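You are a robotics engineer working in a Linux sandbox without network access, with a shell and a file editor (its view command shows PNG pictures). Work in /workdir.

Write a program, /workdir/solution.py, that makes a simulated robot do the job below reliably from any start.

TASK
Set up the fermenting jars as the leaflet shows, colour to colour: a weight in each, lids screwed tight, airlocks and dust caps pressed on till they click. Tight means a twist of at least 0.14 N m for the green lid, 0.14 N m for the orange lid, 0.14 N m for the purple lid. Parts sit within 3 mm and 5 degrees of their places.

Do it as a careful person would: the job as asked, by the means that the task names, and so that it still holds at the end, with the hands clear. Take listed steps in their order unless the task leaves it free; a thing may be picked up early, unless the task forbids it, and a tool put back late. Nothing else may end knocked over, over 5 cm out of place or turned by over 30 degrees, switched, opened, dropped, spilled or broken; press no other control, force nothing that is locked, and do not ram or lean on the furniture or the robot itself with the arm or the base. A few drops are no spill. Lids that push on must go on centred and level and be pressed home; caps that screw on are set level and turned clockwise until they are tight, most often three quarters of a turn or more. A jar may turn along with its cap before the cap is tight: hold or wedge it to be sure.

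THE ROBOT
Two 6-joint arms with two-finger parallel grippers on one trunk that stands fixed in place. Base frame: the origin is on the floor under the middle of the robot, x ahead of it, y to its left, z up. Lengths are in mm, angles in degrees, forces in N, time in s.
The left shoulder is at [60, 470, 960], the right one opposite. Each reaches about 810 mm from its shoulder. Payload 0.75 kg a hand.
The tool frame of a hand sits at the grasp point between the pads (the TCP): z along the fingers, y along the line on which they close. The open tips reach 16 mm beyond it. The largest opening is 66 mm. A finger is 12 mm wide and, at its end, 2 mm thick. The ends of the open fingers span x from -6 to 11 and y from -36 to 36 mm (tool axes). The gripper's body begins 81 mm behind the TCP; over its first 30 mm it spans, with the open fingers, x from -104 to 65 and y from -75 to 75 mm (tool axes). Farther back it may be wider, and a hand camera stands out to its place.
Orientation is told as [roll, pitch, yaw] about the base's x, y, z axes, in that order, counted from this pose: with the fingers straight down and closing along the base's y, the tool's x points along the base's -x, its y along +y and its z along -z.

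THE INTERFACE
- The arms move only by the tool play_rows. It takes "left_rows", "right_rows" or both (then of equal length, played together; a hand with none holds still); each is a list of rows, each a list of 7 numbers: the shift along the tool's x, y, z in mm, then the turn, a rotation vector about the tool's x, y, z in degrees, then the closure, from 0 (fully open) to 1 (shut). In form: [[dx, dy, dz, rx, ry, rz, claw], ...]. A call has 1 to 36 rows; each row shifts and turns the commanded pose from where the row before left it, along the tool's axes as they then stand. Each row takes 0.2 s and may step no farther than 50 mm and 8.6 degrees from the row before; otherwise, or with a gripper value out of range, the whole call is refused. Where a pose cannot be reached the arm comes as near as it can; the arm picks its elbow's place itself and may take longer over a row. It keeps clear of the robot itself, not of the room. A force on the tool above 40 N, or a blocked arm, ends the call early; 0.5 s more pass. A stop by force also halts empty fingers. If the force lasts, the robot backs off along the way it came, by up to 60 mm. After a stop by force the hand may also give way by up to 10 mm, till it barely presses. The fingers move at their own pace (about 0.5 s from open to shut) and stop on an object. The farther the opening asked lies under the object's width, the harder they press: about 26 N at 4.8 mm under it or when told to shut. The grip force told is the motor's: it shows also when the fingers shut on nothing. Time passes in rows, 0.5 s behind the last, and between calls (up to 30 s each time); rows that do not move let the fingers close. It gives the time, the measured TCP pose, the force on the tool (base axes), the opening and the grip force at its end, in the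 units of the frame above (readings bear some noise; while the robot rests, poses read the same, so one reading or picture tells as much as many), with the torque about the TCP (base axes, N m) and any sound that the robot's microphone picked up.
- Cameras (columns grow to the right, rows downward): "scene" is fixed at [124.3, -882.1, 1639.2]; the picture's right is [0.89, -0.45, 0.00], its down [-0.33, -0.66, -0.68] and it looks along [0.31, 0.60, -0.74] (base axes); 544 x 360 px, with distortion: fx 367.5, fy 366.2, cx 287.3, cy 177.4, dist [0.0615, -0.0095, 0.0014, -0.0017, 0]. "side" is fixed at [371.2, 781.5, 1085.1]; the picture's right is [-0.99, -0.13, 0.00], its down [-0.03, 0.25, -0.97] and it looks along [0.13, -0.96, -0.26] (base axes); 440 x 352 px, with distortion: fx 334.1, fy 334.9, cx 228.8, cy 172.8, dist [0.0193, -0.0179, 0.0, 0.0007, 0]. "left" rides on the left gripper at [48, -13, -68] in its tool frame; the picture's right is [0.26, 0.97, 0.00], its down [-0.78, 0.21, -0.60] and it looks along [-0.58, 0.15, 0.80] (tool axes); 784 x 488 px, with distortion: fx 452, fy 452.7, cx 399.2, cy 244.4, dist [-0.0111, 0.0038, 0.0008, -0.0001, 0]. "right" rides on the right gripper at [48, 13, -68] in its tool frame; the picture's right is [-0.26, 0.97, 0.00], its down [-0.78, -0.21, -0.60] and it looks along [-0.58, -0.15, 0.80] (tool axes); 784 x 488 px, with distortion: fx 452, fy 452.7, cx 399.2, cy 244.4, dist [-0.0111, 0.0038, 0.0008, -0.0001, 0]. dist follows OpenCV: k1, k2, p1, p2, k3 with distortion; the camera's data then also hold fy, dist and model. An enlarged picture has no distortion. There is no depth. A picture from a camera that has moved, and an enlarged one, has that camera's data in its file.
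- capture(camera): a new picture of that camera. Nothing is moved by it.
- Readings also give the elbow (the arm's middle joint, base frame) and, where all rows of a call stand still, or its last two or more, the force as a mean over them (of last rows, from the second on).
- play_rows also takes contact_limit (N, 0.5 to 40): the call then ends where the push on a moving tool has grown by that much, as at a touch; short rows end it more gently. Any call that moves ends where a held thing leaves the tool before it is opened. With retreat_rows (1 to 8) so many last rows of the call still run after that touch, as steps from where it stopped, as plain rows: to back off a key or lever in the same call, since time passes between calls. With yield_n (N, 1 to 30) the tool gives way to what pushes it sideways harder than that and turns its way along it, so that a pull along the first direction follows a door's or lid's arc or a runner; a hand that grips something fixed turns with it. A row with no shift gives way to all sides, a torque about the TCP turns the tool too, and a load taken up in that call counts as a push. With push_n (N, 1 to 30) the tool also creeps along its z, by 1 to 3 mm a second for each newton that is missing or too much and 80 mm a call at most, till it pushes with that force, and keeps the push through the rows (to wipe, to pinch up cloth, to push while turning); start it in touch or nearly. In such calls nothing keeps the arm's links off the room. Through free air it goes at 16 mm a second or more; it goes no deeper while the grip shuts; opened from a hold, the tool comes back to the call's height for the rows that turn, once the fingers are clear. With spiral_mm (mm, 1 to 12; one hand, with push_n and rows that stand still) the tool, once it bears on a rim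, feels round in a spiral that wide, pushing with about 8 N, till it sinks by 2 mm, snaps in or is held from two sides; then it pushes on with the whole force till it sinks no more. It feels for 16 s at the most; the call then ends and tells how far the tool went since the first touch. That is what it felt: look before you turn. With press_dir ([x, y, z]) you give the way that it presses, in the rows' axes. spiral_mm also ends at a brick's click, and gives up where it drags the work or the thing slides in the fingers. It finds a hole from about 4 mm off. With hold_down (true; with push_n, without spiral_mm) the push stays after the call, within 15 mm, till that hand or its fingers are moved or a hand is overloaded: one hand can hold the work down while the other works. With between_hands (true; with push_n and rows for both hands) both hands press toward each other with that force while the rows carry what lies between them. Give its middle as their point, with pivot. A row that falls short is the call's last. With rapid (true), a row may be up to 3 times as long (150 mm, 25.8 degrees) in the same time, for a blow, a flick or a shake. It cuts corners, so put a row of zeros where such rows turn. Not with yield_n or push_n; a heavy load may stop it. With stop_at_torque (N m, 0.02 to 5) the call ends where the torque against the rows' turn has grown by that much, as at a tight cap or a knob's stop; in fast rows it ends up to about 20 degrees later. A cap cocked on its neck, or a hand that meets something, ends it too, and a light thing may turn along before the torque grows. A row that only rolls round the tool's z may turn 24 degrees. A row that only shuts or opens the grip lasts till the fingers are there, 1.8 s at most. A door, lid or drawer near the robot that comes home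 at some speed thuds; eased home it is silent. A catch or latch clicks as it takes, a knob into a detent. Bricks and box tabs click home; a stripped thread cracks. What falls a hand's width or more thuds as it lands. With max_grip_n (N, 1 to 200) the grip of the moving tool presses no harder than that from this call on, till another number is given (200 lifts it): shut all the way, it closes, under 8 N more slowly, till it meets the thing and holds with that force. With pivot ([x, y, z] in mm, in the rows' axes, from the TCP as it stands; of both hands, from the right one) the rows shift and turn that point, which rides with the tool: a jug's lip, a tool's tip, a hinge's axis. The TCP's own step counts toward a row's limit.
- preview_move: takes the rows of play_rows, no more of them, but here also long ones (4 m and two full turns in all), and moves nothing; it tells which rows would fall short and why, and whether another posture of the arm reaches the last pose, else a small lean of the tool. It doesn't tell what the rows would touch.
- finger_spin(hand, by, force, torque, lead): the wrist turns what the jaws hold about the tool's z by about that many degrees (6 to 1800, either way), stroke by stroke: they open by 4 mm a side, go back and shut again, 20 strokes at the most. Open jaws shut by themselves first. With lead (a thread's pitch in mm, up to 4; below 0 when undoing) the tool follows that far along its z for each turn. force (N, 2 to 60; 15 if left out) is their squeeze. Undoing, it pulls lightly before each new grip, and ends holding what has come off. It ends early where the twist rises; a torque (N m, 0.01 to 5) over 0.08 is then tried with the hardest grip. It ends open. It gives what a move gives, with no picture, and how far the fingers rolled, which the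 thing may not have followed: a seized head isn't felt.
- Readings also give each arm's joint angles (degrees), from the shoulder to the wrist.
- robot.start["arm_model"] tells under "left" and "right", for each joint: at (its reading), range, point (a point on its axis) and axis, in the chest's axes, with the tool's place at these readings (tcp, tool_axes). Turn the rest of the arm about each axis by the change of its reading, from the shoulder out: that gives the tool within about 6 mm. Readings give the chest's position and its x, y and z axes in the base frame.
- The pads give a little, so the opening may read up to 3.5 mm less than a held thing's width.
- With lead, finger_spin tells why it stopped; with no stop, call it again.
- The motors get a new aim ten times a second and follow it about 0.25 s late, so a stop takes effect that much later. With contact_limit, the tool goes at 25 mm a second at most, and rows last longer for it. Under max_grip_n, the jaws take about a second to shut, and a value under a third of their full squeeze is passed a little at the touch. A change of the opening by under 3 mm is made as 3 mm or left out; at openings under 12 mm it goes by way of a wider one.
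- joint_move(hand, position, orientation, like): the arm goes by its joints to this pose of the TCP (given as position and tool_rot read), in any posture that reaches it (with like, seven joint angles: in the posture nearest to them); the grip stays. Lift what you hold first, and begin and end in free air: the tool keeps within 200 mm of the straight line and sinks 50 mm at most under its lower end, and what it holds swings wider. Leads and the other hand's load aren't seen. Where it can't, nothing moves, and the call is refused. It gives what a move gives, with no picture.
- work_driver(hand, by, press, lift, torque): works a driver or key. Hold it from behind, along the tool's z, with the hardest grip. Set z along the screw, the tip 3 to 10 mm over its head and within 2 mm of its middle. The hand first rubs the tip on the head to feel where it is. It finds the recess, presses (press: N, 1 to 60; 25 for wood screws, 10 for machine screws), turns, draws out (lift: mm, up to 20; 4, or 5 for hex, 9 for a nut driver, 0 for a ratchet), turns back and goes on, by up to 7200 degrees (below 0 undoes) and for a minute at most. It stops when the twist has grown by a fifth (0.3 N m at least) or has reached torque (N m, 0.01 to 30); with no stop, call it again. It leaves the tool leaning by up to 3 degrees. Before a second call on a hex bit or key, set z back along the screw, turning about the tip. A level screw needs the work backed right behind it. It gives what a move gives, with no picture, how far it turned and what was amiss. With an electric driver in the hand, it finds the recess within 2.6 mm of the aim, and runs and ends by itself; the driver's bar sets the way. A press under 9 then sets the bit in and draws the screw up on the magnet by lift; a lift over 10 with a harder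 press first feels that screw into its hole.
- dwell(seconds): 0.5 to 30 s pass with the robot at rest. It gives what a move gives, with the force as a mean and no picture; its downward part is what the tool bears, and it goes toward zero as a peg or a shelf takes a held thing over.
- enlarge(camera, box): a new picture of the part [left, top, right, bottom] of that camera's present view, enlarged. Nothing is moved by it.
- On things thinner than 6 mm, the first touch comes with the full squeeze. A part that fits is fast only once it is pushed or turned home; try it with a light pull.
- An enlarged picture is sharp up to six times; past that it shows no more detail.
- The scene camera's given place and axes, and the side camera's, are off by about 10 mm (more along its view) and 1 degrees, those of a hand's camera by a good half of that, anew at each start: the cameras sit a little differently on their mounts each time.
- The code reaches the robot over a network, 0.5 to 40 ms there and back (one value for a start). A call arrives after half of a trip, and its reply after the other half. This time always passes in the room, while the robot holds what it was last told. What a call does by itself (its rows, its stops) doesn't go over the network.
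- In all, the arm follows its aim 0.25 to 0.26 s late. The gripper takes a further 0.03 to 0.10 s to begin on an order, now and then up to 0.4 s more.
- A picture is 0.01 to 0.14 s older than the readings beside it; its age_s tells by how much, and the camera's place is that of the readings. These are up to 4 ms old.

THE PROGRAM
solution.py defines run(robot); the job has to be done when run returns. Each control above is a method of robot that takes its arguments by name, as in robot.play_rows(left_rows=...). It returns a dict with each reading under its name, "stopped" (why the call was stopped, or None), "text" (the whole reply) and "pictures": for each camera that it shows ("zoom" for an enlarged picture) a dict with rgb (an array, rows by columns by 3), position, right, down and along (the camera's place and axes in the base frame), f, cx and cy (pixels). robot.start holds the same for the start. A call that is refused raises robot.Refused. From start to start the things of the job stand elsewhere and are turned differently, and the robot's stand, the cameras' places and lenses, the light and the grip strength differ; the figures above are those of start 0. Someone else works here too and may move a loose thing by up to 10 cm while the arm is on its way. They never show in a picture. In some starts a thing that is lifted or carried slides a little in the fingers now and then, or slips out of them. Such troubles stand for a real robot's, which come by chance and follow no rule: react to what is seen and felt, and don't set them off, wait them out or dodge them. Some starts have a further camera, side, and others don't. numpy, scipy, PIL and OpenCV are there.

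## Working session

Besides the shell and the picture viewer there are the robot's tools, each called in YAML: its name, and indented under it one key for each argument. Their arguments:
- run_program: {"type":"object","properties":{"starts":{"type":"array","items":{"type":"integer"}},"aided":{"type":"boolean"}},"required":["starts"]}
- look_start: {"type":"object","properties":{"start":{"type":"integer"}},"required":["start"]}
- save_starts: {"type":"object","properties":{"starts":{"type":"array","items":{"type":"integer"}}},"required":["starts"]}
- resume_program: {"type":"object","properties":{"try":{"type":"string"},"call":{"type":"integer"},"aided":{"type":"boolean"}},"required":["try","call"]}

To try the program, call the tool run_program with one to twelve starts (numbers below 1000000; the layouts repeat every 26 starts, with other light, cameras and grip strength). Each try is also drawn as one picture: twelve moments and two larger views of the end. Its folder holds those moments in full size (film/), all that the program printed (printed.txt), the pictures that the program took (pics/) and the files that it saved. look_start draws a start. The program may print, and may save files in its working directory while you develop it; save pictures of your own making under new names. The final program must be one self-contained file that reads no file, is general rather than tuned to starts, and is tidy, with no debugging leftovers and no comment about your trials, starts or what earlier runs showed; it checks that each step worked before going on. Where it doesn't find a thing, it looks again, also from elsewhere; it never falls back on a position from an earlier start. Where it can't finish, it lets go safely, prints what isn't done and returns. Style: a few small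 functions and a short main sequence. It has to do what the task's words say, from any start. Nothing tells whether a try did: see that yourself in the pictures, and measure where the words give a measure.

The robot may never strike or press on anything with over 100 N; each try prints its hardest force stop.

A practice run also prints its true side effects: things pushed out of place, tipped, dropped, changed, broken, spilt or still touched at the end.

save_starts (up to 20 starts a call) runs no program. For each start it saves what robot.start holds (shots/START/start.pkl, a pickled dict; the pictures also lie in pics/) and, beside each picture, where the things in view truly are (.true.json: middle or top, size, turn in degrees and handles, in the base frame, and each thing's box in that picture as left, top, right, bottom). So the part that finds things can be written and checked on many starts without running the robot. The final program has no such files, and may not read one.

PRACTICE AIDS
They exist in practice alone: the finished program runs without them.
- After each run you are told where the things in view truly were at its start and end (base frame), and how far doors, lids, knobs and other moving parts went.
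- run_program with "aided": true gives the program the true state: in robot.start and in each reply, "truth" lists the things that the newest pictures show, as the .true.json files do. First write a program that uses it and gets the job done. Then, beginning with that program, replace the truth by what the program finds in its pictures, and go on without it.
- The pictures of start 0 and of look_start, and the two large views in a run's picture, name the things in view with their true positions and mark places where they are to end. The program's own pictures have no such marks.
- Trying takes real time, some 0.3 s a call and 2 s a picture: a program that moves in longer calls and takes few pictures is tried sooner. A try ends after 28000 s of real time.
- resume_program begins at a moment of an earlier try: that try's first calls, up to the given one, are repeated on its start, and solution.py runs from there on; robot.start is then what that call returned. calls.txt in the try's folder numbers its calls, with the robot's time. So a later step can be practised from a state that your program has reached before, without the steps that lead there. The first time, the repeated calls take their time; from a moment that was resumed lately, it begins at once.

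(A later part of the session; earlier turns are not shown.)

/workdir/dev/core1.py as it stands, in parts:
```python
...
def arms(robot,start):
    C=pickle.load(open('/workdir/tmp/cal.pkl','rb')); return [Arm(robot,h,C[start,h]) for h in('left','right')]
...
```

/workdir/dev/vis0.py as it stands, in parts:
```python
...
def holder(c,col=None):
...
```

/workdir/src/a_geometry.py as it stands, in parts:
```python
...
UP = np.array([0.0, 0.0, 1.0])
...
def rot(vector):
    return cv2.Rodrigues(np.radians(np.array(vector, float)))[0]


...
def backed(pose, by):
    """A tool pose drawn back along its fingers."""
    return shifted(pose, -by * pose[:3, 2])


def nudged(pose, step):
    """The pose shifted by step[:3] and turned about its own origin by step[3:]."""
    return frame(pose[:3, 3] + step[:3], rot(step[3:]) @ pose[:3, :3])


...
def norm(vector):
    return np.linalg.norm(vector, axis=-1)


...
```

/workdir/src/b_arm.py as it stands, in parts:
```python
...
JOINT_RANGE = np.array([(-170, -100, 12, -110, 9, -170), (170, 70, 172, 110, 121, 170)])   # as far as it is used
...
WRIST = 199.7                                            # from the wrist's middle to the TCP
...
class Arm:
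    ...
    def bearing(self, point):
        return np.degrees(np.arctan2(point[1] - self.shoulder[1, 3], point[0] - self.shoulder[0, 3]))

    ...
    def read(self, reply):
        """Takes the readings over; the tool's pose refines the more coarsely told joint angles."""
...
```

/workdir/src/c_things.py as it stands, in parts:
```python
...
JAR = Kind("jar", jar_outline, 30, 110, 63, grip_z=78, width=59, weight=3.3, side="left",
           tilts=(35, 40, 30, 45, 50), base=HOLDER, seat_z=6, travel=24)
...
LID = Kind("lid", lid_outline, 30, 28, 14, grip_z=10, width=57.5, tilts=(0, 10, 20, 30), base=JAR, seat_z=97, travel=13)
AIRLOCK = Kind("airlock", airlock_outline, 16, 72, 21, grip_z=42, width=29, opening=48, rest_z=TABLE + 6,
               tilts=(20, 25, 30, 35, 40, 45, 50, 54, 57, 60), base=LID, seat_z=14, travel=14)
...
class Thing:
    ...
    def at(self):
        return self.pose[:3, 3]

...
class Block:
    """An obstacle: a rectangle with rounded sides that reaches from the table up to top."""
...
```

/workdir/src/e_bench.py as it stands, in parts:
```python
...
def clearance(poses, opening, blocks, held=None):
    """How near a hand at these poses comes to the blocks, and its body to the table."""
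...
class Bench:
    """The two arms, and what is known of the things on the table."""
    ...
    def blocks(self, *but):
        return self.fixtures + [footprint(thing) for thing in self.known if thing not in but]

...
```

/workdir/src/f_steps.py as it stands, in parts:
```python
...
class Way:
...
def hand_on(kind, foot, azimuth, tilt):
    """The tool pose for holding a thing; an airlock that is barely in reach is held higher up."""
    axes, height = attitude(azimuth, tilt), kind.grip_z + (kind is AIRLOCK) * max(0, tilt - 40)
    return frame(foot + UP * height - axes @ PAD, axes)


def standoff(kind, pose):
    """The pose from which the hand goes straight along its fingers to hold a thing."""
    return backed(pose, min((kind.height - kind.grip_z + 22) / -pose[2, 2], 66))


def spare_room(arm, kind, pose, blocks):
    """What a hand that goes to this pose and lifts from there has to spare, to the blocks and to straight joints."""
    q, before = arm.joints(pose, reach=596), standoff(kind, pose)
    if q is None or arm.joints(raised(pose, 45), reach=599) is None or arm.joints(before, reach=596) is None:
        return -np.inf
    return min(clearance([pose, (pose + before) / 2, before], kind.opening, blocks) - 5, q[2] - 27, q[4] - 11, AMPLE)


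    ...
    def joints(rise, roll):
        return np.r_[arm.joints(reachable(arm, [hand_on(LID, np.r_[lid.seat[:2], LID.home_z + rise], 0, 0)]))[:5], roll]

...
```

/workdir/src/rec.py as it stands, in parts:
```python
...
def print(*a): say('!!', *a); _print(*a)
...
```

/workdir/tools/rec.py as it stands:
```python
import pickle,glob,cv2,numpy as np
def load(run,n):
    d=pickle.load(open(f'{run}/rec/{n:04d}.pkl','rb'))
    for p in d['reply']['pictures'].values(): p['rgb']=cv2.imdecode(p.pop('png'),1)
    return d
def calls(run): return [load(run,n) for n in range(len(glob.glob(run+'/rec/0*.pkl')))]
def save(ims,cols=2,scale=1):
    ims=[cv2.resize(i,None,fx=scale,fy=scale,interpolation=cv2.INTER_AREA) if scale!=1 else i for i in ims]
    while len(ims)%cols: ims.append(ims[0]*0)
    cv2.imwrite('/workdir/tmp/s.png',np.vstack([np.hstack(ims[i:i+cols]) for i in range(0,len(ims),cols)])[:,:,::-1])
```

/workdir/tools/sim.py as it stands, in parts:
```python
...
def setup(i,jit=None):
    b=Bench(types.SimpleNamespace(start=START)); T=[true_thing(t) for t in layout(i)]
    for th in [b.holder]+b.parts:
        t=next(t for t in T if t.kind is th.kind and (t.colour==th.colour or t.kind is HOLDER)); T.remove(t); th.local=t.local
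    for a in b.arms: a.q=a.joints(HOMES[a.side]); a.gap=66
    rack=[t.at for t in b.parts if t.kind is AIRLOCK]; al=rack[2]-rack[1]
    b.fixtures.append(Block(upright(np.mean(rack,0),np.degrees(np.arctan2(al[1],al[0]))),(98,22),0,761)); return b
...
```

View /workdir/runs/025_start94/film.png

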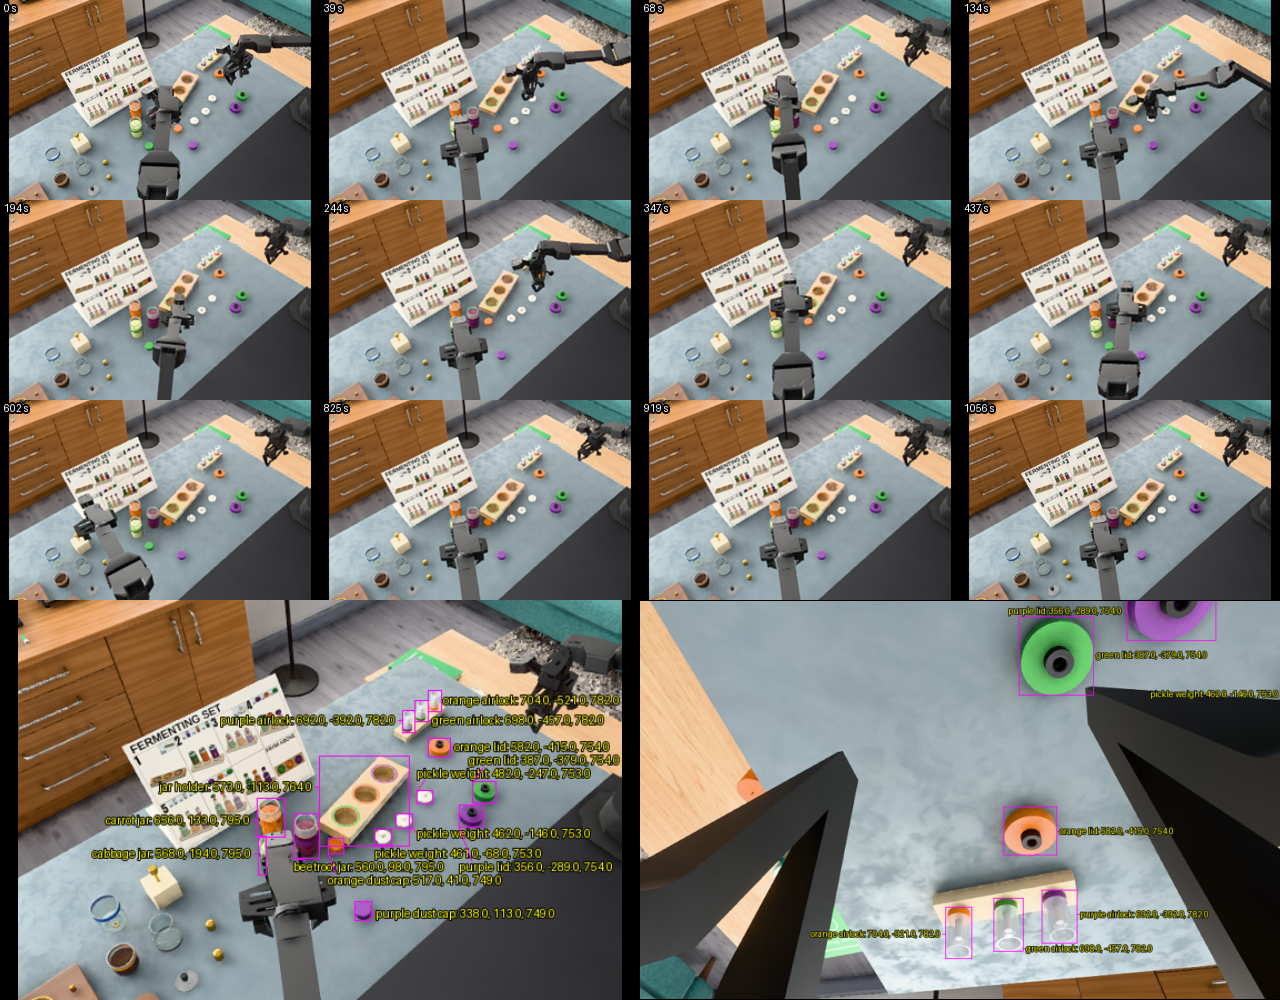

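```bash
cd /workdir && sed -n 88,200p runs/025_start94/log.txt | sed -E 's/ +/ /g; s/\[ /[/g; s/ \]/]/g; s/ follow//' | cut -c1-220
```

```text
 #121 223s l grip p[512.7 31.1 760.2] F-1 Mz-0.1 g57.8 
 #122 225s l p[489.2 32.7 788.6] e[-0.2 -0.1 0.4 -0.2 0.1 0.2] n5 F-5 Mz-0.04 g57.8 
 #123 231s l p[299.4 331. 1019.7] e[-0.6 1. -0.3 0.2 0.1 -0.2] n23 F1 Mz0.08 g57.8 
 #125 234s r p[222.9 -371. 982.1] e[0.9 0.2 0.2 0.1 -0. -0.3] n11 F3 Mz0.0 g66.0 
 #127 SEE purple lid q1.00 at[354. -290.7 739.6] d[0.4 0. -0.4] ERR[0.5 0.2 -0.4] tilt0 
 #127 SEE weight for the green jar q0.81 at[481.4 -250.3 739.6] d[1.1 0.1 -0.2] ERR[1.5 -0. -0.4] tilt0 
 #127 SEE weight for the purple jar q0.87 at[462.1 -148.7 739.9] d[0.7 -0.3 -0.1] ERR[1.1 0.3 -0.1] tilt0 
 #128 240s r p[352. -180.1 974.2] e[0.8 -0.6 -0.7 -0. 0.1 -0.4] n16 F-2 Mz0.03 g66.0 
 #130 SEE weight for the orange jar q0.65 at[460.4 -70.6 740.] d[0. 0. 0.] ERR[-0.4 0.4 0.] tilt0 NOT SEEN
 FIND weight for the orange jar in 1: no
 #131 244s r p[396.3 -134.6 1006.6] e[-0.4 -0.4 -0.4 -0. -0.1 0.1] n11 F-3 Mz-0.05 g66.0 
 #133 SEE weight for the orange jar q0.97 at[461.1 -70.6 739.7] d[0.7 -0. -0.3] ERR[0.3 0.4 -0.3] tilt0 
 #133 SEE orange dust cap q1.00 at[520. 31.1 740.] d[0.4 0.7 0.] ERR[0.1 -0.2 0.] tilt0 
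 #133 SEE purple jar q0.94 at[561.3 93.5 740.] d[0.2 -0.2 -0.] ERR[-0.2 -0.4 -0.] tilt0 
 #134 250s r p[331. -449.7 1000.3] e[1. 0.3 0.3 0.1 -0.2 0.4] n16 F1 Mz0.01 g66.0 
 #136 253s l p[245.2 232.3 982.4] e[-0.2 -0.2 -0.5 -0.1 -0. -0.3] n9 F1 Mz-0.03 g65.8 
 #138 SEE purple dust cap q1.00 at[339.9 112. 739.7] d[-0.5 1. -0.3] ERR[0.1 0.7 -0.3] tilt0 
 #138 SEE green dust cap q1.00 at[475.4 192.8 740.] d[0.3 0.7 0.] ERR[0.8 -0.1 0.] tilt0 
 #139 257s l p[300.7 330.2 1019.8] e[0.7 0.2 -0.2 0.1 -0.1 0.1] n9 F-2 Mz-0.02 g65.8 
 #141 263s r p[608.3 -200.7 811.6] e[-0.7 0.6 -0.5 0.3 0.1 -0.2] n21 F1 Mz-0.06 g51.0 
 #143 SEE holder q1.00 at[624.8 -144.6 739.8] d[0.2 0.2 0.3] ERR[-0.2 0.2 -0.2] tilt0 yaw0.1 
 #144 266s r p[615. -198.8 797.4] e[-2. -0.5 -2.6 -0.1 0.4 0.3] n3 F4 Mz0.05 g51.0 
 #146 269s r p[635.5 -190.8 770.9] e[-0.6 0.3 -0.1 0.1 0.2 -0.1] n7 F2 Mz0.02 g51.0 
 #147 270s r grip p[635.8 -191.3 770.9] F2 Mz0.01 g32.6 
 #148 273s r p[636.9 -191.3 815.8] e[0.9 -0.1 4.8 -0.2 -0.5 0.3] n8 F-9 Mz0.01 g32.6 
 #149 275s r p[639. -190.5 830.3] e[3.2 0.8 9.4 0. -0.8 0.3] n1 F-10 Mz0.08 g32.6 
 #150 279s r p[499.7 -160.4 825.2] e[0.7 -0.1 4.2 -0.1 -0.2 0.3] n16 F-8 Mz0.0 g32.6 
 #151 283s r p[362.3 -127.6 823.7] e[0.3 0. 2.7 0.4 -0.1 -0.2] n16 F-10 Mz0.07 g32.6 
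 #152 286s r p[367.9 -123.1 784.2] e[5.9 4.6 13.1 0.6 -1.5 0.1] n12 F16 Mz-0.01 g32.6 
!! bring_holder: the holder doesn't come down to the table
 #153 288s r p[368.8 -123.2 847.9] e[0.9 -0.2 3.7 0.2 -0.3 -0.2] n5 F-10 Mz0.02 g32.6 
 #155 296s r p[638. -190.1 806.4] e[2. 1. 2.5 0.2 -0.6 0.4] n26 F-1 Mz0.06 g32.6 
 #157 HELD holder q0.00/0.67/0.67 d[0. 0. 0. 0. 0. 0.] ERR[0.3 0.6 14.5] tilt2 yaw0.1 | target 
 #158 299s r p[640.1 -189.1 795.1] e[4.1 2.2 5.2 0.1 -0.9 0.6] n4 F-1 Mz0.05 g32.6 
 #159 300s r p[636.4 -191.1 789.5] e[0.4 0.2 -0.4 0.1 -0.1 0.1] n1 F-7 Mz0.0 g32.6 
 #160 302s r p[640.9 -188.5 784.9] e[4.9 2.8 8.1 0.7 -0.9 0.1] n5 F1 Mz0.1 g32.6 
 #161 304s r p[636.5 -190.7 798.5] e[0.5 0.6 6.6 -0. -0.6 0.6] n2 F-10 Mz-0.05 g32.6 
 #162 305s r p[638.3 -190.7 793.6] e[3.1 1.2 3.7 0.2 -1.1 0.2] n2 F-1 Mz0.06 g32.6 
 #163 306s r p[635.7 -192.3 790.4] e[0.4 -0.3 0.6 -0.2 -0.2 0.1] n1 F-1 Mz0.05 g32.6 
 #164 308s r p[640.3 -188.5 785.1] e[5.1 3.5 8.2 0.9 -1.3 0.1] n5 F1 Mz0.17 g32.6 
 #165 309s r p[636.1 -190.8 798.2] e[0.8 1.2 6.3 -0.1 -0.5 0.5] n2 F-10 Mz-0.03 g32.6 
 #166 311s r p[638.8 -188.9 793.9] e[2.7 0.8 4. 0.5 -0.6 -0.2] n2 F-1 Mz-0.09 g32.6 
 #167 312s r p[637.7 -190.4 792.] e[1.6 -0.6 2.2 -0.1 -0.5 0.1] n1 F-1 Mz-0.02 g32.6 
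 #168 313s r p[636.6 -189.6 791.4] e[0.4 0.1 1.6 -0. -0.1 0.2] n1 F0 Mz-0.06 g32.6 
 #169 315s r p[639.9 -187.6 785.7] e[3.8 2.1 8.9 0.6 -1.2 0.3] n5 F4 Mz0.22 g32.6 
 #170 316s r p[640.2 -189.1 808.4] e[4. 0.6 16.5 1. -1. -0.2] n1 F0 Mz-0.01 g0.0 stopped in row 3 (right hand): the held thing left the tool; the commanded pose is now the measured one ['stopped in row 3 (right hand): th
 #171 317s r p[641.2 -189.1 809.2] e[1.1 -0. 0.8 -0.2 -0.5 0.2] n1 F-1 Mz0.05 g0.0 
 #172 319s r grip p[640.3 -189. 808.5] F0 Mz-0.03 g51.3 
 #173 320s r p[620.6 -196.8 835.3] e[0. -0.2 -2.3 -0.1 -0.3 -0.] n4 F-3 Mz0.0 g51.3 
 #174 328s r p[235. -423.1 979.6] e[0.2 -0.7 -2.3 -0.3 -0.1 0.4] n30 F2 Mz0.12 g66.0 
 #176 SEE green lid q1.00 at[383.9 -382. 739.6] d[0.3 -0.2 -0.4] ERR[0.4 -0.7 -0.4] tilt0 
 #176 SEE purple lid q1.00 at[354.1 -290.6 739.5] d[0.2 0.1 -0.1] ERR[0.7 0.3 -0.5] tilt0 
 #177 332s r p[344.8 -321.5 974.4] e[0.2 0.1 -0.1 -0. -0.1 -0.2] n11 F-2 Mz0.03 g66.0 
 #179 SEE weight for the green jar q0.68 at[481.4 -250.3 739.6] d[0. 0. 0.] ERR[1.5 -0. -0.4] tilt0 NOT SEEN
 FIND weight for the green jar in 1: no
 #180 335s r p[401.4 -291.9 1006.1] e[-0.2 -0. -0.5 0.1 0. 0.1] n8 F-2 Mz-0.06 g66.0 
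 #182 SEE weight for the green jar q0.94 at[480.8 -250.2 739.4] d[-0.6 0.1 -0.2] ERR[0.9 0. -0.6] tilt0 
 #183 338s r p[342.8 -245.2 974.5] e[1.2 -0.2 -0.2 -0.1 0.2 -0.3] n7 F1 Mz-0.07 g66.0 
 #185 SEE weight for the purple jar q0.84 at[461.7 -148.6 739.7] d[-0.3 0.1 -0.1] ERR[0.8 0.4 -0.3] tilt0 
 #185 SEE weight for the orange jar q0.94 at[461.1 -70.3 739.6] d[-0. 0.4 -0.2] ERR[0.3 0.8 -0.4] tilt0 
 #185 SEE orange dust cap q1.00 at[519.9 30.8 740.1] d[-0.1 -0.3 0.] ERR[0. -0.5 0.1] tilt0 
 #186 343s r p[330.8 -450. 999.1] e[0.8 0. -0.9 -0. -0. 0.3] n14 F1 Mz-0.02 g66.0 
 #188 347s l p[438.3 186. 1030.4] e[0.3 -0.2 -0.4 0.1 0.2 -0.2] n9 F-2 Mz0.04 g65.8 
 #190 SEE purple jar q0.89 at[561. 94. 739.9] d[-0.4 0.4 -0.] ERR[-0.6 0.1 -0.1] tilt0 
 #191 351s l p[244.7 233.1 982.4] e[-0.2 -0.4 -0.1 0.2 -0. -0.3] n12 F2 Mz-0.04 g65.8 
 #193 SEE purple dust cap q1.00 at[340.1 111.5 739.4] d[0.2 -0.5 -0.3] ERR[0.4 0.3 -0.6] tilt0 
 #194 355s l p[300. 330.3 1019.3] e[0. 0.3 -0.7 -0.1 -0.1 0.3] n9 F-2 Mz-0.05 g65.8 
 #196 359s r p[222.7 -369.8 981.8] e[0.2 1.1 0.4 0.1 0.2 -0.1] n11 F2 Mz-0.1 g66.0 
 #198 SEE purple lid q1.00 at[354.4 -290.7 739.4] d[0.2 -0. -0.1] ERR[1. 0.3 -0.6] tilt0 
 #198 SEE weight for the green jar q0.65 at[480.8 -250.2 739.4] d[0. 0. 0.] ERR[0.9 0. -0.6] tilt0 NOT SEEN
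 #198 SEE weight for the purple jar q0.84 at[462.7 -148.3 739.6] d[0.9 0.3 -0.1] ERR[1.7 0.7 -0.4] tilt0 
 #199 364s r p[343. -321.5 973.7] e[-1.1 0.1 -0.5 -0.4 0.1 0.4] n11 F-2 Mz0.09 g66.0 
 #201 SEE weight for the green jar q0.68 at[480.8 -250.2 739.4] d[0. 0. 0.] ERR[0.9 0. -0.6] tilt0 NOT SEEN
 FIND weight for the green jar in 1: no
 #202 367s r p[401.1 -293. 1005.4] e[0.1 -1.1 -1. -0.1 0.1 0.2] n8 F-2 Mz-0.03 g66.0 
 #204 SEE weight for the green jar q0.94 at[481.1 -250.3 739.1] d[0.4 -0.1 -0.3] ERR[1.3 -0. -0.9] tilt0 
 #205 371s r p[352.2 -178.6 974.2] e[0.4 0.5 -0.2 -0.1 -0.1 -0.1] n8 F1 Mz0.07 g66.0 
 #207 SEE weight for the orange jar q0.71 at[461.9 -69.6 739.3] d[0.8 0.7 -0.3] ERR[1.1 1.4 -0.7] tilt0 
 #207 SEE orange dust cap q1.00 at[519.6 31.1 740.1] d[-0.4 0.3 0.1] ERR[-0.3 -0.2 0.1] tilt0 
 #207 SEE purple jar q0.97 at[561. 93.6 739.9] d[0. -0.4 -0.1] ERR[-0.5 -0.3 -0.1] tilt0 
 #208 376s r p[330.2 -450.2 999.4] e[0.2 -0.2 -0.6 0.1 0. 0.3] n16 F2 Mz-0.04 g66.0 
 #210 380s l p[243.7 233.3 982.4] e[-1.4 0.3 0.1 0.2 0.1 -0.5] n9 F1 Mz-0.1 g65.8 
 #212 SEE purple dust cap q1.00 at[340.3 111.4 739.3] d[0.2 -0.1 -0.2] ERR[0.6 0.1 -0.7] tilt0 
 #212 SEE green dust cap q1.00 at[475.8 192.4 740.1] d[0.4 -0.4 0.] ERR[1.2 -0.4 0.1] tilt0 
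 #213 384s l p[300.9 329.6 1019.1] e[0.9 -0.4 -0.9 0. -0. 0.] n9 F-3 Mz0.03 g65.8 
 #215 390s r p[615.2 -198.6 812.6] e[-0. 0.1 0.1 -0.2 0.2 -0.1] n21 F3 Mz0.05 g51.0 
 #217 SEE holder q1.00 at[624.3 -133.9 740.1] d[-6.5 8.1 0.1] ERR[0.2 -0.1 0.1] tilt0 yaw0.3 
 #218 SEE holder q1.00 at[623.5 -133.7 739.9] d[-0.8 0.2 -0.3] ERR[-0.6 0.1 -0.1] tilt0 yaw0.4 
 #219 392s r p[615. -186.6 799.5] e[-1.9 0.9 -0.6 0.1 0.1 0.1] n3 F3 Mz0.07 g51.0 
 #221 394s r p[616.6 -186.9 799.9] e[-0.3 0.6 -0.2 0.1 0.2 0.1] n1 F3 Mz-0.06 g51.0 
 #222 397s r p[635. -179.7 770.9] e[-0.8 0.2 -0.1 -0.2 0. 0.2] n7 F3 Mz-0.02 g51.0 
 #223 398s r grip p[635.4 -179.5 770.9] F2 Mz0.15 g32.6 
 #224 401s r p[636.9 -179.6 816.7] e[1.1 0.4 5.6 -0.2 -0.8 0.7] n8 F-10 Mz0.07 g32.6 
 #225 403s r p[639. -177.8 830.8] e[3.6 1.8 9.9 0.3 -1.1 0.4] n1 F-9 Mz-0.07 g32.6 
 #226 406s r p[548.5 -156.7 839.7] e[49.7 -2.7 18.7 1.3 -2.3 4.2] n16 F0 Mz0.07 g0.0 stopped in row 10 (right hand): the held thing left the tool; the commanded pose is now the measured one ['stopped in row 10 (right han
!! bring_holder: the right arm was stopped: stopped in row 10 (right hand): the held thing left the tool; the commanded pose is now the measured one
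 #227 408s r p[547.3 -156.5 896.7] e[-1.2 0.3 -3.1 -0.1 0.4 0.2] n5 F-5 Mz0.05 g66.0 
 #229 412s r p[424.9 -432.4 981.2] e[0.1 1.6 -0.6 -0. 0. -0.1] n12 F2 Mz-0.09 g66.0 
 #231 SEE orange lid q1.00 at[578.1 -418.8 739.9] d[-0.2 -0.1 -0.1] ERR[0. 0.5 -0.1] tilt0 
 #231 SEE purple airlock q0.85 at[687.3 -397.2 746.] d[-0.3 -0.3 -0.2] ERR[-1. 0.3 0.] tilt0 
 #232 417s r p[235.4 -422. 981.2] e[0.4 0.5 -0.2 0.1 -0.1 0.2] n14 F3 Mz-0.03 g66.0 
 #234 SEE green lid q1.00 at[383.8 -381.6 739.4] d[-0.1 0.4 -0.2] ERR[0.4 -0.4 -0.6] tilt0 
 #234 SEE purple lid q1.00 at[354. -290.2 739.4] d[-0.4 0.5 0.] ERR[0.6 0.7 -0.6] tilt0 
 #235 421s r p[344.5 -322. 973.5] e[0.1 -0.3 -0.5 -0.2 -0.1 -0.1] n11 F-3 Mz0.01 g66.0 
 #237 SEE weight for the green jar q0.77 at[481.1 -250. 739.] d[-0. 0.3 -0.1] ERR[1.3 0.3 -1.] tilt0 
 #238 424s r p[341.8 -244.9 973.6] e[-0.4 -0.3 -0.9 0. -0. 0.1] n5 F-2 Mz-0.01 g66.0 
 #240 SEE weight for the purple jar q0.68 at[462.7 -148.3 739.6] d[0. 0. 0.] ERR[1.7 0.7 -0.4] tilt0 NOT SEEN
 FIND weight for the purple jar in 1: no
 #241 428s r p[392.8 -205.9 1005.9] e[0.5 -1.4 -0.8 -0.1 -0. -0.3] n9 F-3 Mz0.11 g66.0 
 #243 SEE weight for the purple jar q0.92 at[461.9 -148.6 739.4] d[-0.8 -0.3 -0.2] ERR[0.9 0.4 -0.6] tilt0 
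 #243 SEE weight for the orange jar q0.77 at[461.4 -69.6 739.1] d[-0.6 0. -0.2] ERR[0.6 1.5 -0.9] tilt0 
 #243 SEE orange dust cap q0.28 at[519.6 31.1 740.1] d[0. 0. 0.] ERR[1.7 -6.2 0.1] tilt0 NOT SEEN
 #244 433s r p[331.4 -449.3 999.4] e[1.4 0.7 -0.6 0. 0.1 0.4] n14 F2 Mz0.0 g66.0 
```

```bash
cd /workdir && cat > tools/hold.py <<'E'
# hold.py RUN_startS FROM TO [name]: true centre and tilt of a thing against the tool, call by call
import sys,pickle,numpy as np
np.set_printoptions(precision=1,suppress=True,linewidth=200)
run,a,b=sys.argv[1],int(sys.argv[2]),int(sys.argv[3]); name=sys.argv[4] if len(sys.argv)>4 else 'jar holder'
for n in range(a,b+1):
    try: d=pickle.load(open(f'/workdir/runs/{run}/rec/{n:04d}.pkl','rb'))
    except FileNotFoundError: break
    r=d['reply']; t=[t for t in r.get('truth') or [] if t['name']==name]
    if not t: continue
    t=t[0]; side='right' if 'right_rows' in d['args'] or d['args'].get('hand')=='right' or d['args'].get('camera')=='right' else 'left'
    p=np.array(r[side+'_position']); print(n,d['name'],side[0],np.array(t['centre']),'tilt',t['tilt'],'yaw',t['yaw'],'rel',np.array(t['centre'])-p,'gap',r[side+'_finger_gap'],'grip',r[side+'_grasp_force'])
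E
python3 tools/hold.py 025_start94 146 171; echo; python3 tools/hold.py 025_start94 222 227; grep -n "HOLDER\|r grip" runs/025_start92/log.txt | head -20 | cut -c1-100
```

```text
146 play_rows r [ 626. -140.  755.] tilt 0 yaw -69.0 rel [-10.3  45.2 -19.6] gap 51.0 grip 0.0
147 play_rows r [ 626. -140.  755.] tilt 0 yaw -69.0 rel [-10.6  45.7 -19.6] gap 32.6 grip 33.3
148 play_rows r [ 627. -140.  799.] tilt 1 yaw -69.0 rel [-10.6  45.6 -20.6] gap 32.6 grip 32.9
149 play_rows r [ 629. -139.  814.] tilt 1 yaw -69.0 rel [-10.6  45.8 -20.1] gap 32.6 grip 32.9
150 play_rows r [ 498. -109.  809.] tilt 0 yaw -79.0 rel [  0.7  44.6 -17.6] gap 32.6 grip 33.0
151 play_rows r [368. -79. 791.] tilt 4 yaw -90.0 rel [ 10.4  42.8 -31.9] gap 32.6 grip 32.6
152 play_rows r [374. -73. 755.] tilt 0 yaw -90.0 rel [ 11.3  44.7 -27.9] gap 32.6 grip 33.4
153 play_rows r [376. -73. 818.] tilt 0 yaw -90.0 rel [ 11.9  44.4 -29.1] gap 32.6 grip 33.4
154 joint_move r [376. -75. 818.] tilt 1 yaw -90.0 rel [ 12.   43.8 -29.4] gap 32.6 grip 32.7
155 play_rows r [ 627. -139.  776.] tilt 2 yaw -69.0 rel [-11.7  45.5 -34.3] gap 32.6 grip 33.2
156 joint_move r [ 628. -139.  777.] tilt 2 yaw -68.0 rel [-11.4  45.2 -34.5] gap 32.6 grip 32.7

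222 play_rows r [ 625. -129.  755.] tilt 0 yaw -68.0 rel [-10.7  45.1 -19.7] gap 51.0 grip 0.0
223 play_rows r [ 625. -129.  755.] tilt 0 yaw -68.0 rel [-11.1  44.9 -19.7] gap 32.6 grip 32.8
224 play_rows r [ 626. -129.  800.] tilt 1 yaw -67.0 rel [-11.4  44.9 -20.6] gap 32.6 grip 33.2
225 play_rows r [ 628. -127.  815.] tilt 1 yaw -67.0 rel [-11.5  45.1 -19.7] gap 32.6 grip 32.8
226 play_rows r [ 573. -113.  764.] tilt 3 yaw -75.0 rel [ 26.   37.1 -78.3] gap 0.0 grip 25.9
227 play_rows r [ 573. -113.  764.] tilt 3 yaw -75.0 rel [  26.9   37.  -135.6] gap 66.0 grip 0.1
34:  #59 126s r grip p[437.6  33.  768.9]  F2 Mz0.03 g13.4  
42:  #68 140s r grip p[ 518.  -191.9  769.9]  F-1 Mz0.0 g23.5  
48:  #75 150s r grip p[ 399.5 -192.3  759.7]  F2 Mz-0.02 g58.0  
58:  #86 164s r grip p[ 460.7 -250.5  759.9]  F0 Mz0.03 g66.1  
82:  #111 205s r grip p[ 611.7 -102.3  770.8]  F3 Mz0.15 g32.8  
89:  #118 224s r grip p[ 363.9 -125.7  771.6]  F-1 Mz-0.05 g50.7  
161:  #203 376s r grip p[ 473.6 -140.2  769.1]  F4 Mz-0.09 g13.4  
169:  #212 394s r grip p[367.2  15.  857.6]  F-1 Mz-0.04 g19.0  
175:  #219 404s r grip p[368.4  14.7 859.4]  F3 Mz0.11 g13.4  
178:  #222 407s r grip p[370.5  17.9 857.9]  F1 Mz-0.01 g23.5  
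190:  #235 429s r grip p[470.  -51.9 769.5]  F1 Mz0.01 g13.4  
198:  #244 447s r grip p[369.7 -77.4 858.4]  F0 Mz0.05 g23.5  
208:  #255 462s r grip p[ 520.9 -190.5  768.7]  F6 Mz0.1 g13.4  
216:  #264 478s r grip p[ 372.3 -171.6  857.5]  F-2 Mz-0.03 g23.5  
225:  #274 498s r grip p[ 458.5 -354.   759.4]  F2 Mz0.0 g57.7  
233:  #283 515s r grip p[369.9  18.7 868.3]  F-2 Mz-0.03 g66.1  
237:  #289 530s r grip p[370.3  18.8 870. ]  F2 Mz0.01 g58.5  
250:  #302 552s r grip p[369.7  19.9 866.1]  F0 Mz-0.05 g66.1  
256:  #311 578s r grip p[369.5  18.5 867.3]  F0 Mz-0.04 g58.5  
266:  #321 594s r grip p[368.8  17.6 863. ]  F-1 Mz-0.01 g66.1  Traceback (most recent call last):
  File "/workdir/tools/hold.py", line 11, in <module>
    p=np.array(r[side+'_position']); print(n,d['name'],side[0],np.array(t['centre']),'tilt',t['tilt'],'yaw',t['yaw'],'rel',np.array(t['centre'])-p,'gap',r[side+'_finger_gap'],'grip',r[side+'_grasp_force'])
               ~^^^^^^^^^^^^^^^^^^
KeyError: 'right_position'
```

```bash
cd /workdir && cat tools/offl.py | head -70; ls runs/025_start88/rec | grep state | tail -3; grep -n '^==\|^!!' runs/025_start88/log.txt | tail -12
```

```text
import sys,types,time; sys.path.insert(0,'/workdir/tools')
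from rec import *
import os
SRC=os.environ.get('SRC','a_geometry b_arm c_things d_vision e_bench f_steps').split()
exec(compile(''.join(open(f'/workdir/src/{n}.py').read() for n in SRC),'solution','exec'))
np.set_printoptions(precision=2,suppress=True,linewidth=220)
KINDS={'holder':HOLDER,'jar':JAR,'weight':WEIGHT,'lid':LID,'airlock':AIRLOCK,'cap':CAP}
def true_thing(t):
    n=t['name'].split(); col={'cabbage':'green','carrot':'orange','beetroot':'purple','pickle':'white','jar':'wood'}.get(n[0],n[0])
    return Thing(KINDS[n[-1]],col,None,upright([*t['centre'][:2],t['foot_top_z'][0]],t['yaw']))
def replay(run,upto=None):
    n=len(glob.glob(run+'/rec/0*.pkl')); rb=types.SimpleNamespace(start=load(run,0)['reply']); arms=[Arm(rb,'left'),Arm(rb,'right')]; views=[]
    for i in range(1,min(n,upto or n)):
        c=load(run,i); r=c['reply']
        if c['name']=='capture':
            rb.capture=lambda camera:r; v=View(arms[c['args']['camera']=='right']); v.truth=[true_thing(t) for t in r.get('truth',[])]; v.n=i; views.append(v)
        elif 'left_position' in r:
            for a in arms: a.read(r)
    return arms,views
def draw(im,view,thing,pose,others=(),col=(255,0,0)):
    E,_=view.visible(thing,pose,others)
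    if len(E):
        for p in view.project(pose,E)[0]: cv2.circle(im,tuple(np.int32(p*16)),18,col,-1,cv2.LINE_AA,4)
def scene(run,n):
    """view, things and arms as they were at capture n (needs SRC with e_bench)"""
    rb=types.SimpleNamespace(start=load(run,0)['reply']); b=Bench(rb); c=load(run,n); d=c['state']
    al=[b.holder]+b.parts+b.arms; ob=lambda i:None if i is None else al[i]
    for t,(l,on,done) in zip(al,d['things']): t.local,t.on,t.done=l,ob(on),done
    for t in al[:16]:
        if t.seated: t.on.bears.append(t)
    for a,v in zip(b.arms,d['arms']): vars(a).update(v); a.held=ob(v['held'])
    b.fixtures=[Block(*f) for f in d['fix']]; b.holder_place=d['place']
    arm=b.arms[c['args']['camera']=='right']; v=View(arm,c['reply']['pictures'][arm.side]['rgb']); v.raw=c['reply']['pictures'][arm.side]['rgb']; v.truth=c['reply'].get('truth'); v.G=d['G']
    return b,arm,v
def show_fit(v,thing,m,zoom=2,size=(392,244)):
    im=cv2.resize(v.raw,None,fx=zoom,fy=zoom,interpolation=cv2.INTER_CUBIC)
    if m.points is None: return cv2.resize(v.raw,size)
    P=v.pixels(inv(v.pose)@m.pose,m.points); bad=np.abs(v.misfit(inv(v.pose)@m.pose,m))>1.3
    for p,e,w,b in zip(P,m.pixels,m.weights,bad):
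        cv2.circle(im,tuple(np.int32((p+.5)*zoom*16-8)),22,(255,0,0) if b else (0,0,255) if w<=.1 else (0,200,0),-1,cv2.LINE_AA,4)
    lo,hi=P.min(0),P.max(0); c=(lo+hi)/2*zoom; r=max((hi-lo)[0]/size[0],(hi-lo)[1]/size[1])*zoom*1.3
    im=cv2.warpAffine(im,np.array([[1/r,0,size[0]/2-c[0]/r],[0,1/r,size[1]/2-c[1]/r]]),size,flags=cv2.INTER_AREA)
    cv2.putText(im,f'{thing.colour} {thing.kind.name} q{m.quality:.2f}',(5,14),0,0.45,(255,255,0),1); return im
state0442.pkl
state0463.pkl
state0490.pkl
252:== fit_one lid call 307 t579 real1179
301:== fit_one lid call 363 t692 real1369
349:== fit_one airlock call 418 t801 real1539
370:== fit_one airlock call 442 t847 real1605
389:== fit_one airlock call 463 t886 real1658
390:!! fit_one: there is no way to take the purple airlock
395:!! fit_one: there is no way to take the purple airlock
402:!! fit_one: there is no way to take the purple airlock
407:!! fit_one: there is no way to take the purple airlock
412:!! fit_one: there is no way to take the purple airlock
413:!! Not done: purple airlock, purple dust cap, orange dust cap, green dust cap, holder back in its place
415:== withdraw  call 490 t927 real1709
```

```bash
cd /workdir && cat >> tools/offl.py <<'E'
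def bench_at(run,n):
    """the bench as it was at the start of the step at call n"""
    run=run if run.startswith('/') else '/workdir/runs/'+run
    rb=types.SimpleNamespace(start=load(run,0)['reply']); b=Bench(rb); d=pickle.load(open(f'{run}/rec/state{n:04d}.pkl','rb'))
    al=[b.holder]+b.parts+b.arms; ob=lambda i:None if i is None else al[i]
    for t,(l,on,done) in zip(al,d['things']): t.local,t.on,t.done=l,ob(on),done
    for t in al[:16]:
        if t.seated: t.on.bears.append(t)
    for a,v in zip(b.arms,d['arms']): vars(a).update(v); a.held=ob(v['held'])
    b.fixtures=[Block(*f) for f in d['fix']]; b.holder_place=d['place']; b.busy=ob(d['busy']); return b
E
cat > tmp/d9.py <<'E'
import sys; sys.path.insert(0,'/workdir/tools')
exec(open('/workdir/tools/offl.py').read())
b=bench_at('025_start88',463); part=[p for p in b.parts if p.kind is AIRLOCK and not p.done][0]; arm=b.arms[1]; print(part,part.at,arm.errors)
for tilt in (45,50,54,57,60,63,66,70,75):
    for nm,foot,bl in (('take',part.at,b.blocks(part,None)),('put',part.seat,b.blocks(part,part.target))):
        out=[]
        for turn in ((-10,0,10) if nm=='take' else range(-90,91,15)):
            pose=hand_on(AIRLOCK,foot,arm.bearing(foot)+turn,tilt); before=standoff(AIRLOCK,pose)
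            w=norm((backed(pose,WRIST)-nudged(arm.shoulder,arm.errors[6:12]))[:3,3]); q=arm.joints(pose,reach=605.8)
            out.append(f"{turn}:w{w:.0f}"+('x' if q is None else f" c{clearance([pose,before],48,bl):.0f} q{q[2]:.0f},{q[4]:.0f} R{spare_room(arm,AIRLOCK,pose,bl):.0f}"))
        print(tilt,nm,' | '.join(out))
E
python3 tmp/d9.py
```

```text
purple airlock [ 797.24 -267.65  745.85] [ 0.64 -0.16  0.49 -0.87 -1.82 -1.89 -0.24 -1.27 -1.23 -0.2  -0.26  0.07  0.31 -0.08 -0.02 -0.01  0.15 -0.03]
45 take -10:w620x | 0:w617x | 10:w620x
45 put -90:w464 c-1 q91,84 R-6 | -75:w427 c9 q101,72 R4 | -60:w390 c25 q111,60 R11 | -45:w354 c25 q119,47 R11 | -30:w324 c25 q126,33 R11 | -15:w304 c25 q131,18 R7 | 0:w296x | 15:w303 c25 q131,18 R7 | 30:w324 c25 q126,34 R11 | 45:w354 c25 q119,47 R11 | 60:w389 c25 q111,60 R11 | 75:w427 c25 q101,72 R11 | 90:w464 c25 q91,84 R11
50 take -10:w608x | 0:w605x | 10:w608x
50 put -90:w467 c-1 q90,87 R-6 | -75:w427 c10 q101,75 R5 | -60:w386 c25 q112,63 R11 | -45:w347 c25 q121,49 R11 | -30:w313 c25 q128,35 R11 | -15:w290 c25 q133,20 R9 | 0:w282x | 15:w290 c25 q134,20 R9 | 30:w313 c25 q129,36 R11 | 45:w346 c25 q121,50 R11 | 60:w385 c25 q112,63 R11 | 75:w426 c25 q101,75 R11 | 90:w466 c25 q90,87 R11
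54 take -10:w600x | 0:w596x | 10:w600x
54 put -90:w469 c-2 q89,89 R-7 | -75:w426 c11 q101,77 R6 | -60:w383 c25 q112,65 R11 | -45:w341 c25 q122,52 R11 | -30:w305 c25 q130,38 R11 | -15:w280x | 0:w271x | 15:w280x | 30:w305 c25 q130,38 R11 | 45:w341 c25 q122,52 R11 | 60:w382 c25 q112,65 R11 | 75:w426 c25 q101,77 R11 | 90:w468 c25 q90,89 R11
57 take -10:w594x | 0:w591x | 10:w594x
57 put -90:w470 c-3 q89,91 R-8 | -75:w426 c11 q101,79 R6 | -60:w381 c25 q113,67 R11 | -45:w338 c25 q123,54 R11 | -30:w300 c25 q131,40 R11 | -15:w273x | 0:w264x | 15:w273x | 30:w299 c25 q132,40 R11 | 45:w337 c25 q123,54 R11 | 60:w381 c25 q113,67 R11 | 75:w426 c25 q101,79 R11 | 90:w469 c25 q89,91 R11
60 take -10:w589x | 0:w585 c25 q41,12 R-inf | 10:w589x
60 put -90:w471 c-4 q89,93 R-9 | -75:w426 c11 q101,81 R6 | -60:w379 c25 q113,69 R11 | -45:w334 c25 q124,56 R11 | -30:w295 c25 q133,43 R11 | -15:w267x | 0:w256x | 15:w266x | 30:w294 c25 q133,43 R11 | 45:w334 c25 q124,56 R11 | 60:w379 c25 q113,69 R11 | 75:w426 c25 q101,81 R11 | 90:w471 c25 q89,93 R11
63 take -10:w584 c25 q41,15 R4 | 0:w581x | 10:w584 c25 q41,15 R-inf
63 put -90:w472 c-4 q88,95 R-9 | -75:w426 c11 q101,83 R6 | -60:w378 c25 q114,71 R11 | -45:w331 c25 q125,58 R11 | -30:w290 c25 q134,46 R11 | -15:w261x | 0:w250x | 15:w260x | 30:w289 c25 q134,46 R11 | 45:w330 c25 q125,59 R11 | 60:w377 c25 q114,71 R11 | 75:w426 c25 q102,83 R11 | 90:w472 c25 q88,95 R11
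66 take -10:w581 c25 q44,14 R-inf | 0:w577x | 10:w580 c25 q44,14 R-inf
66 put -90:w474 c-5 q88,97 R-10 | -75:w426 c11 q101,85 R6 | -60:w377 c25 q114,73 R11 | -45:w328 c25 q125,61 R11 | -30:w286 c25 q135,49 R11 | -15:w255x | 0:w244x | 15:w255x | 30:w285 c25 q135,49 R11 | 45:w328 c25 q125,61 R11 | 60:w376 c25 q114,73 R11 | 75:w426 c25 q102,85 R11 | 90:w473 c25 q88,97 R11
70 take -10:w576 c25 q47,15 R-inf | 0:w572x | 10:w576x
70 put -90:w475 c-6 q88,99 R-11 | -75:w426 c11 q101,87 R6 | -60:w375 c25 q114,76 R11 | -45:w325 c25 q126,64 R11 | -30:w281x | -15:w248x | 0:w236x | 15:w248x | 30:w280x | 45:w324 c25 q126,64 R11 | 60:w375 c25 q114,76 R11 | 75:w426 c25 q101,88 R11 | 90:w474 c25 q88,100 R11
75 take -10:w573x | 0:w568x | 10:w572x
75 put -90:w476 c-7 q87,103 R-12 | -75:w426 c11 q101,91 R6 | -60:w374 c25 q115,79 R11 | -45:w322 c25 q127,69 R11 | -30:w276x | -15:w242x | 0:w229x | 15:w241x | 30:w275x | 45:w321 c25 q127,69 R11 | 60:w373 c25 q115,80 R11 | 75:w426 c25 q101,91 R11 | 90:w476 c25 q87,103 R11
```

```bash
cd /workdir && cat > tmp/d10.py <<'E'
import sys; sys.path.insert(0,'/workdir/tools')
exec(open('/workdir/tools/offl.py').read())
b=bench_at('025_start88',463); part=[p for p in b.parts if p.kind is AIRLOCK and not p.done][0]; arm=b.arms[1]
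print([ (j['range']) for j in load('/workdir/runs/025_start88',0)['reply']['arm_model']['right']['joints']] if 0 else load('/workdir/runs/025_start88',0)['reply']['arm_model']['right'])
for lim in (110,160):
  JOINT_RANGE[:,3]=(-lim,lim)
  for d in range(745,800,5):
    foot=np.r_[arm.shoulder[:2,3]+d*rot(UP*15)[:2,0],746]; ok=[]
    for tilt in (45,50,54,57,60,63,66,70,75):
        for turn in range(-25,26,5):
            pose=hand_on(AIRLOCK,foot,arm.bearing(foot)+turn,tilt); R=spare_room(arm,AIRLOCK,pose,[])
            if R>0: q=arm.joints(pose); ok.append(f't{tilt}a{turn}:R{R:.0f},r{q[3]:.0f}')
    print(lim,d,len(ok),' '.join(ok[:3]),'...',' '.join(ok[-3:]))
E
python3 tmp/d10.py | cut -c1-900
```

```text
{'at': [52.26, 18.26, 0.0, 74.95, 0.08, 88.09, 51.95], 'range': [[-175.0, 175.0], [-104.0, 70.0], [0.0, 0.0], [2.0, 178.0], [-175.0, 175.0], [-105.0, 126.0], [-175.0, 175.0]], 'point': [[60.0, -470.0, -48.1], [60.0, -470.0, 0.0], [60.0, -470.0, 0.0], [152.1, -351.0, 266.2], [274.4, -193.0, 255.1], [335.5, -114.1, 249.5], [333.9, -115.9, 144.7]], 'axis': [[0.0, 0.0, 1.0], [-0.7908, 0.6121, 0.0], [0.0, 0.0, 0.0], [-0.7908, 0.6121, 0.0], [0.6111, 0.7896, -0.0559], [-0.7907, 0.6121, 0.0014], [-0.015, -0.0171, -0.9997]], 'slides': [False, False, False, False, False, False, False], 'tcp': [332.6, -117.5, 49.8], 'tool_axes': [[-0.9999, -0.0045, 0.0143], [-0.0047, 0.9998, -0.017], [-0.0142, -0.0171, -0.9998]]}
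110 745 41 t50a-15:R8,r-29 t50a-10:R11,r-21 t50a-5:R11,r-11 ... t66a25:R11,r82 t70a-25:R11,r-91 t70a25:R11,r93
110 750 28 t50a-5:R9,r-10 t50a0:R10,r1 t50a5:R9,r12 ... t66a-20:R11,r-83 t66a20:R11,r85 t70a25:R11,r90
110 755 19 t54a-10:R10,r-27 t54a-5:R10,r-15 t54a0:R9,r1 ... t63a20:R11,r70 t66a-20:R11,r-79 t66a20:R11,r81
110 760 6 t57a-10:R10,r-33 t57a10:R10,r35 t60a-10:R6,r-46 ... t60a10:R6,r48 t63a-15:R10,r-65 t63a15:R10,r68
110 765 1 t63a-10:R5,r-58 ... t63a-10:R5,r-58
110 770 0  ... 
110 775 0  ... 
110 780 0  ... 
110 785 0  ... 
110 790 0  ... 
110 795 0  ... 
160 745 61 t50a-15:R8,r-29 t50a-10:R11,r-21 t50a-5:R11,r-11 ... t75a15:R11,r128 t75a20:R11,r116 t75a25:R11,r105
160 750 47 t50a-5:R9,r-10 t50a0:R10,r1 t50a5:R9,r12 ... t75a10:R11,r141 t75a15:R11,r126 t75a20:R11,r113
160 755 38 t54a-10:R10,r-27 t54a-5:R10,r-15 t54a0:R9,r1 ... t75a10:R11,r139 t75a15:R11,r123 t75a20:R11,r111
160 760 21 t57a-10:R10,r-33 t57a10:R10,r35 t60a-10:R6,r-46 ... t75a-10:R9,r-134 t75a10:R9,r136 t75a15:R11,r120
160 765 11 t63a-10:R5,r-58 t63a10:R4,r60 t66a-10:R3,r-79 ... t75a-10:R8,r-130 t75a10:R8,r133 t75a15:R11,r117
160 770 4 t70a-10:R4,r-101 t70a10:R4,r103 t75a-10:R7,r-126 ... t70a10:R4,r103 t75a-10:R7,r-126 t75a10:R7,r129
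160 775 0  ... 
160 780 0  ... 
160 785 0  ... 
160 790 0  ... 
160 795 0  ... 
```

```bash
cd /workdir && cat > tmp/d11.py <<'E'
import sys; sys.path.insert(0,'/workdir/tools')
exec(open('/workdir/tools/sim.py').read().split("if __name__")[0])
R=[]
for i in range(26):
    b=setup(i); A=np.array([t.at for t in b.parts if t.kind is AIRLOCK]); J=np.array([t.at for t in b.parts if t.kind is JAR]); L=np.array([t.at for t in b.parts if t.kind is LID])
    c=A.mean(0); al=A[2]-A[1]
    print(i,'rack',c[:2].round(),round(np.degrees(np.arctan2(al[1],al[0]))),'dA',norm(A[:,:2]-(60,-470)).round().max(),'dJ',norm(J[:,:2]-(60,470)).round().max(),'dL',norm(L[:,:2]-(60,-470)).round().max(),'holder',b.holder.at[:2].round())
E
python3 tmp/d11.py
```

```text
0 rack [ 759. -417.] 112 dA 723.0 dJ 696.0 dL 566.0 holder [ 630. -124.]
1 rack [ 691. -379.] 55 dA 684.0 dJ 679.0 dL 520.0 holder [600. -42.]
2 rack [ 705. -451.] 55 dA 686.0 dJ 658.0 dL 502.0 holder [ 592. -162.]
3 rack [ 714. -404.] 68 dA 690.0 dJ 687.0 dL 548.0 holder [ 613. -135.]
4 rack [ 672. -428.] 71 dA 641.0 dJ 697.0 dL 518.0 holder [ 626. -133.]
5 rack [ 699. -461.] 128 dA 680.0 dJ 679.0 dL 502.0 holder [ 574. -119.]
6 rack [ 762. -439.] 69 dA 731.0 dJ 711.0 dL 513.0 holder [ 631. -133.]
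7 rack [ 773. -323.] 107 dA 737.0 dJ 638.0 dL 581.0 holder [ 570. -121.]
8 rack [ 757. -300.] 73 dA 753.0 dJ 678.0 dL 568.0 holder [ 566. -145.]
9 rack [ 771. -272.] 106 dA 742.0 dJ 680.0 dL 559.0 holder [601. -60.]
10 rack [ 771. -332.] 70 dA 760.0 dJ 667.0 dL 563.0 holder [627. -67.]
11 rack [ 771. -425.] 102 dA 724.0 dJ 701.0 dL 533.0 holder [ 634. -170.]
12 rack [ 739. -333.] 82 dA 717.0 dJ 702.0 dL 592.0 holder [587. -74.]
13 rack [ 684. -410.] 113 dA 649.0 dJ 659.0 dL 506.0 holder [ 625. -124.]
14 rack [ 671. -376.] 94 dA 626.0 dJ 664.0 dL 548.0 holder [608. -51.]
15 rack [ 789. -325.] 92 dA 757.0 dJ 697.0 dL 569.0 holder [ 601. -128.]
16 rack [ 698. -457.] 95 dA 646.0 dJ 685.0 dL 525.0 holder [ 626. -140.]
17 rack [ 763. -424.] 71 dA 732.0 dJ 686.0 dL 533.0 holder [ 633. -148.]
18 rack [ 700. -353.] 78 dA 679.0 dJ 685.0 dL 566.0 holder [622. -60.]
19 rack [ 769. -374.] 59 dA 757.0 dJ 690.0 dL 590.0 holder [ 575. -134.]
20 rack [ 743. -333.] 120 dA 720.0 dJ 672.0 dL 552.0 holder [583. -46.]
21 rack [ 741. -347.] 92 dA 705.0 dJ 685.0 dL 522.0 holder [ 600. -125.]
22 rack [ 781. -433.] 86 dA 732.0 dJ 681.0 dL 520.0 holder [ 632. -162.]
23 rack [ 742. -427.] 127 dA 721.0 dJ 705.0 dL 552.0 holder [ 626. -128.]
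24 rack [ 703. -324.] 119 dA 680.0 dJ 708.0 dL 512.0 holder [ 561. -150.]
25 rack [ 758. -455.] 90 dA 704.0 dJ 690.0 dL 573.0 holder [ 599. -166.]
```

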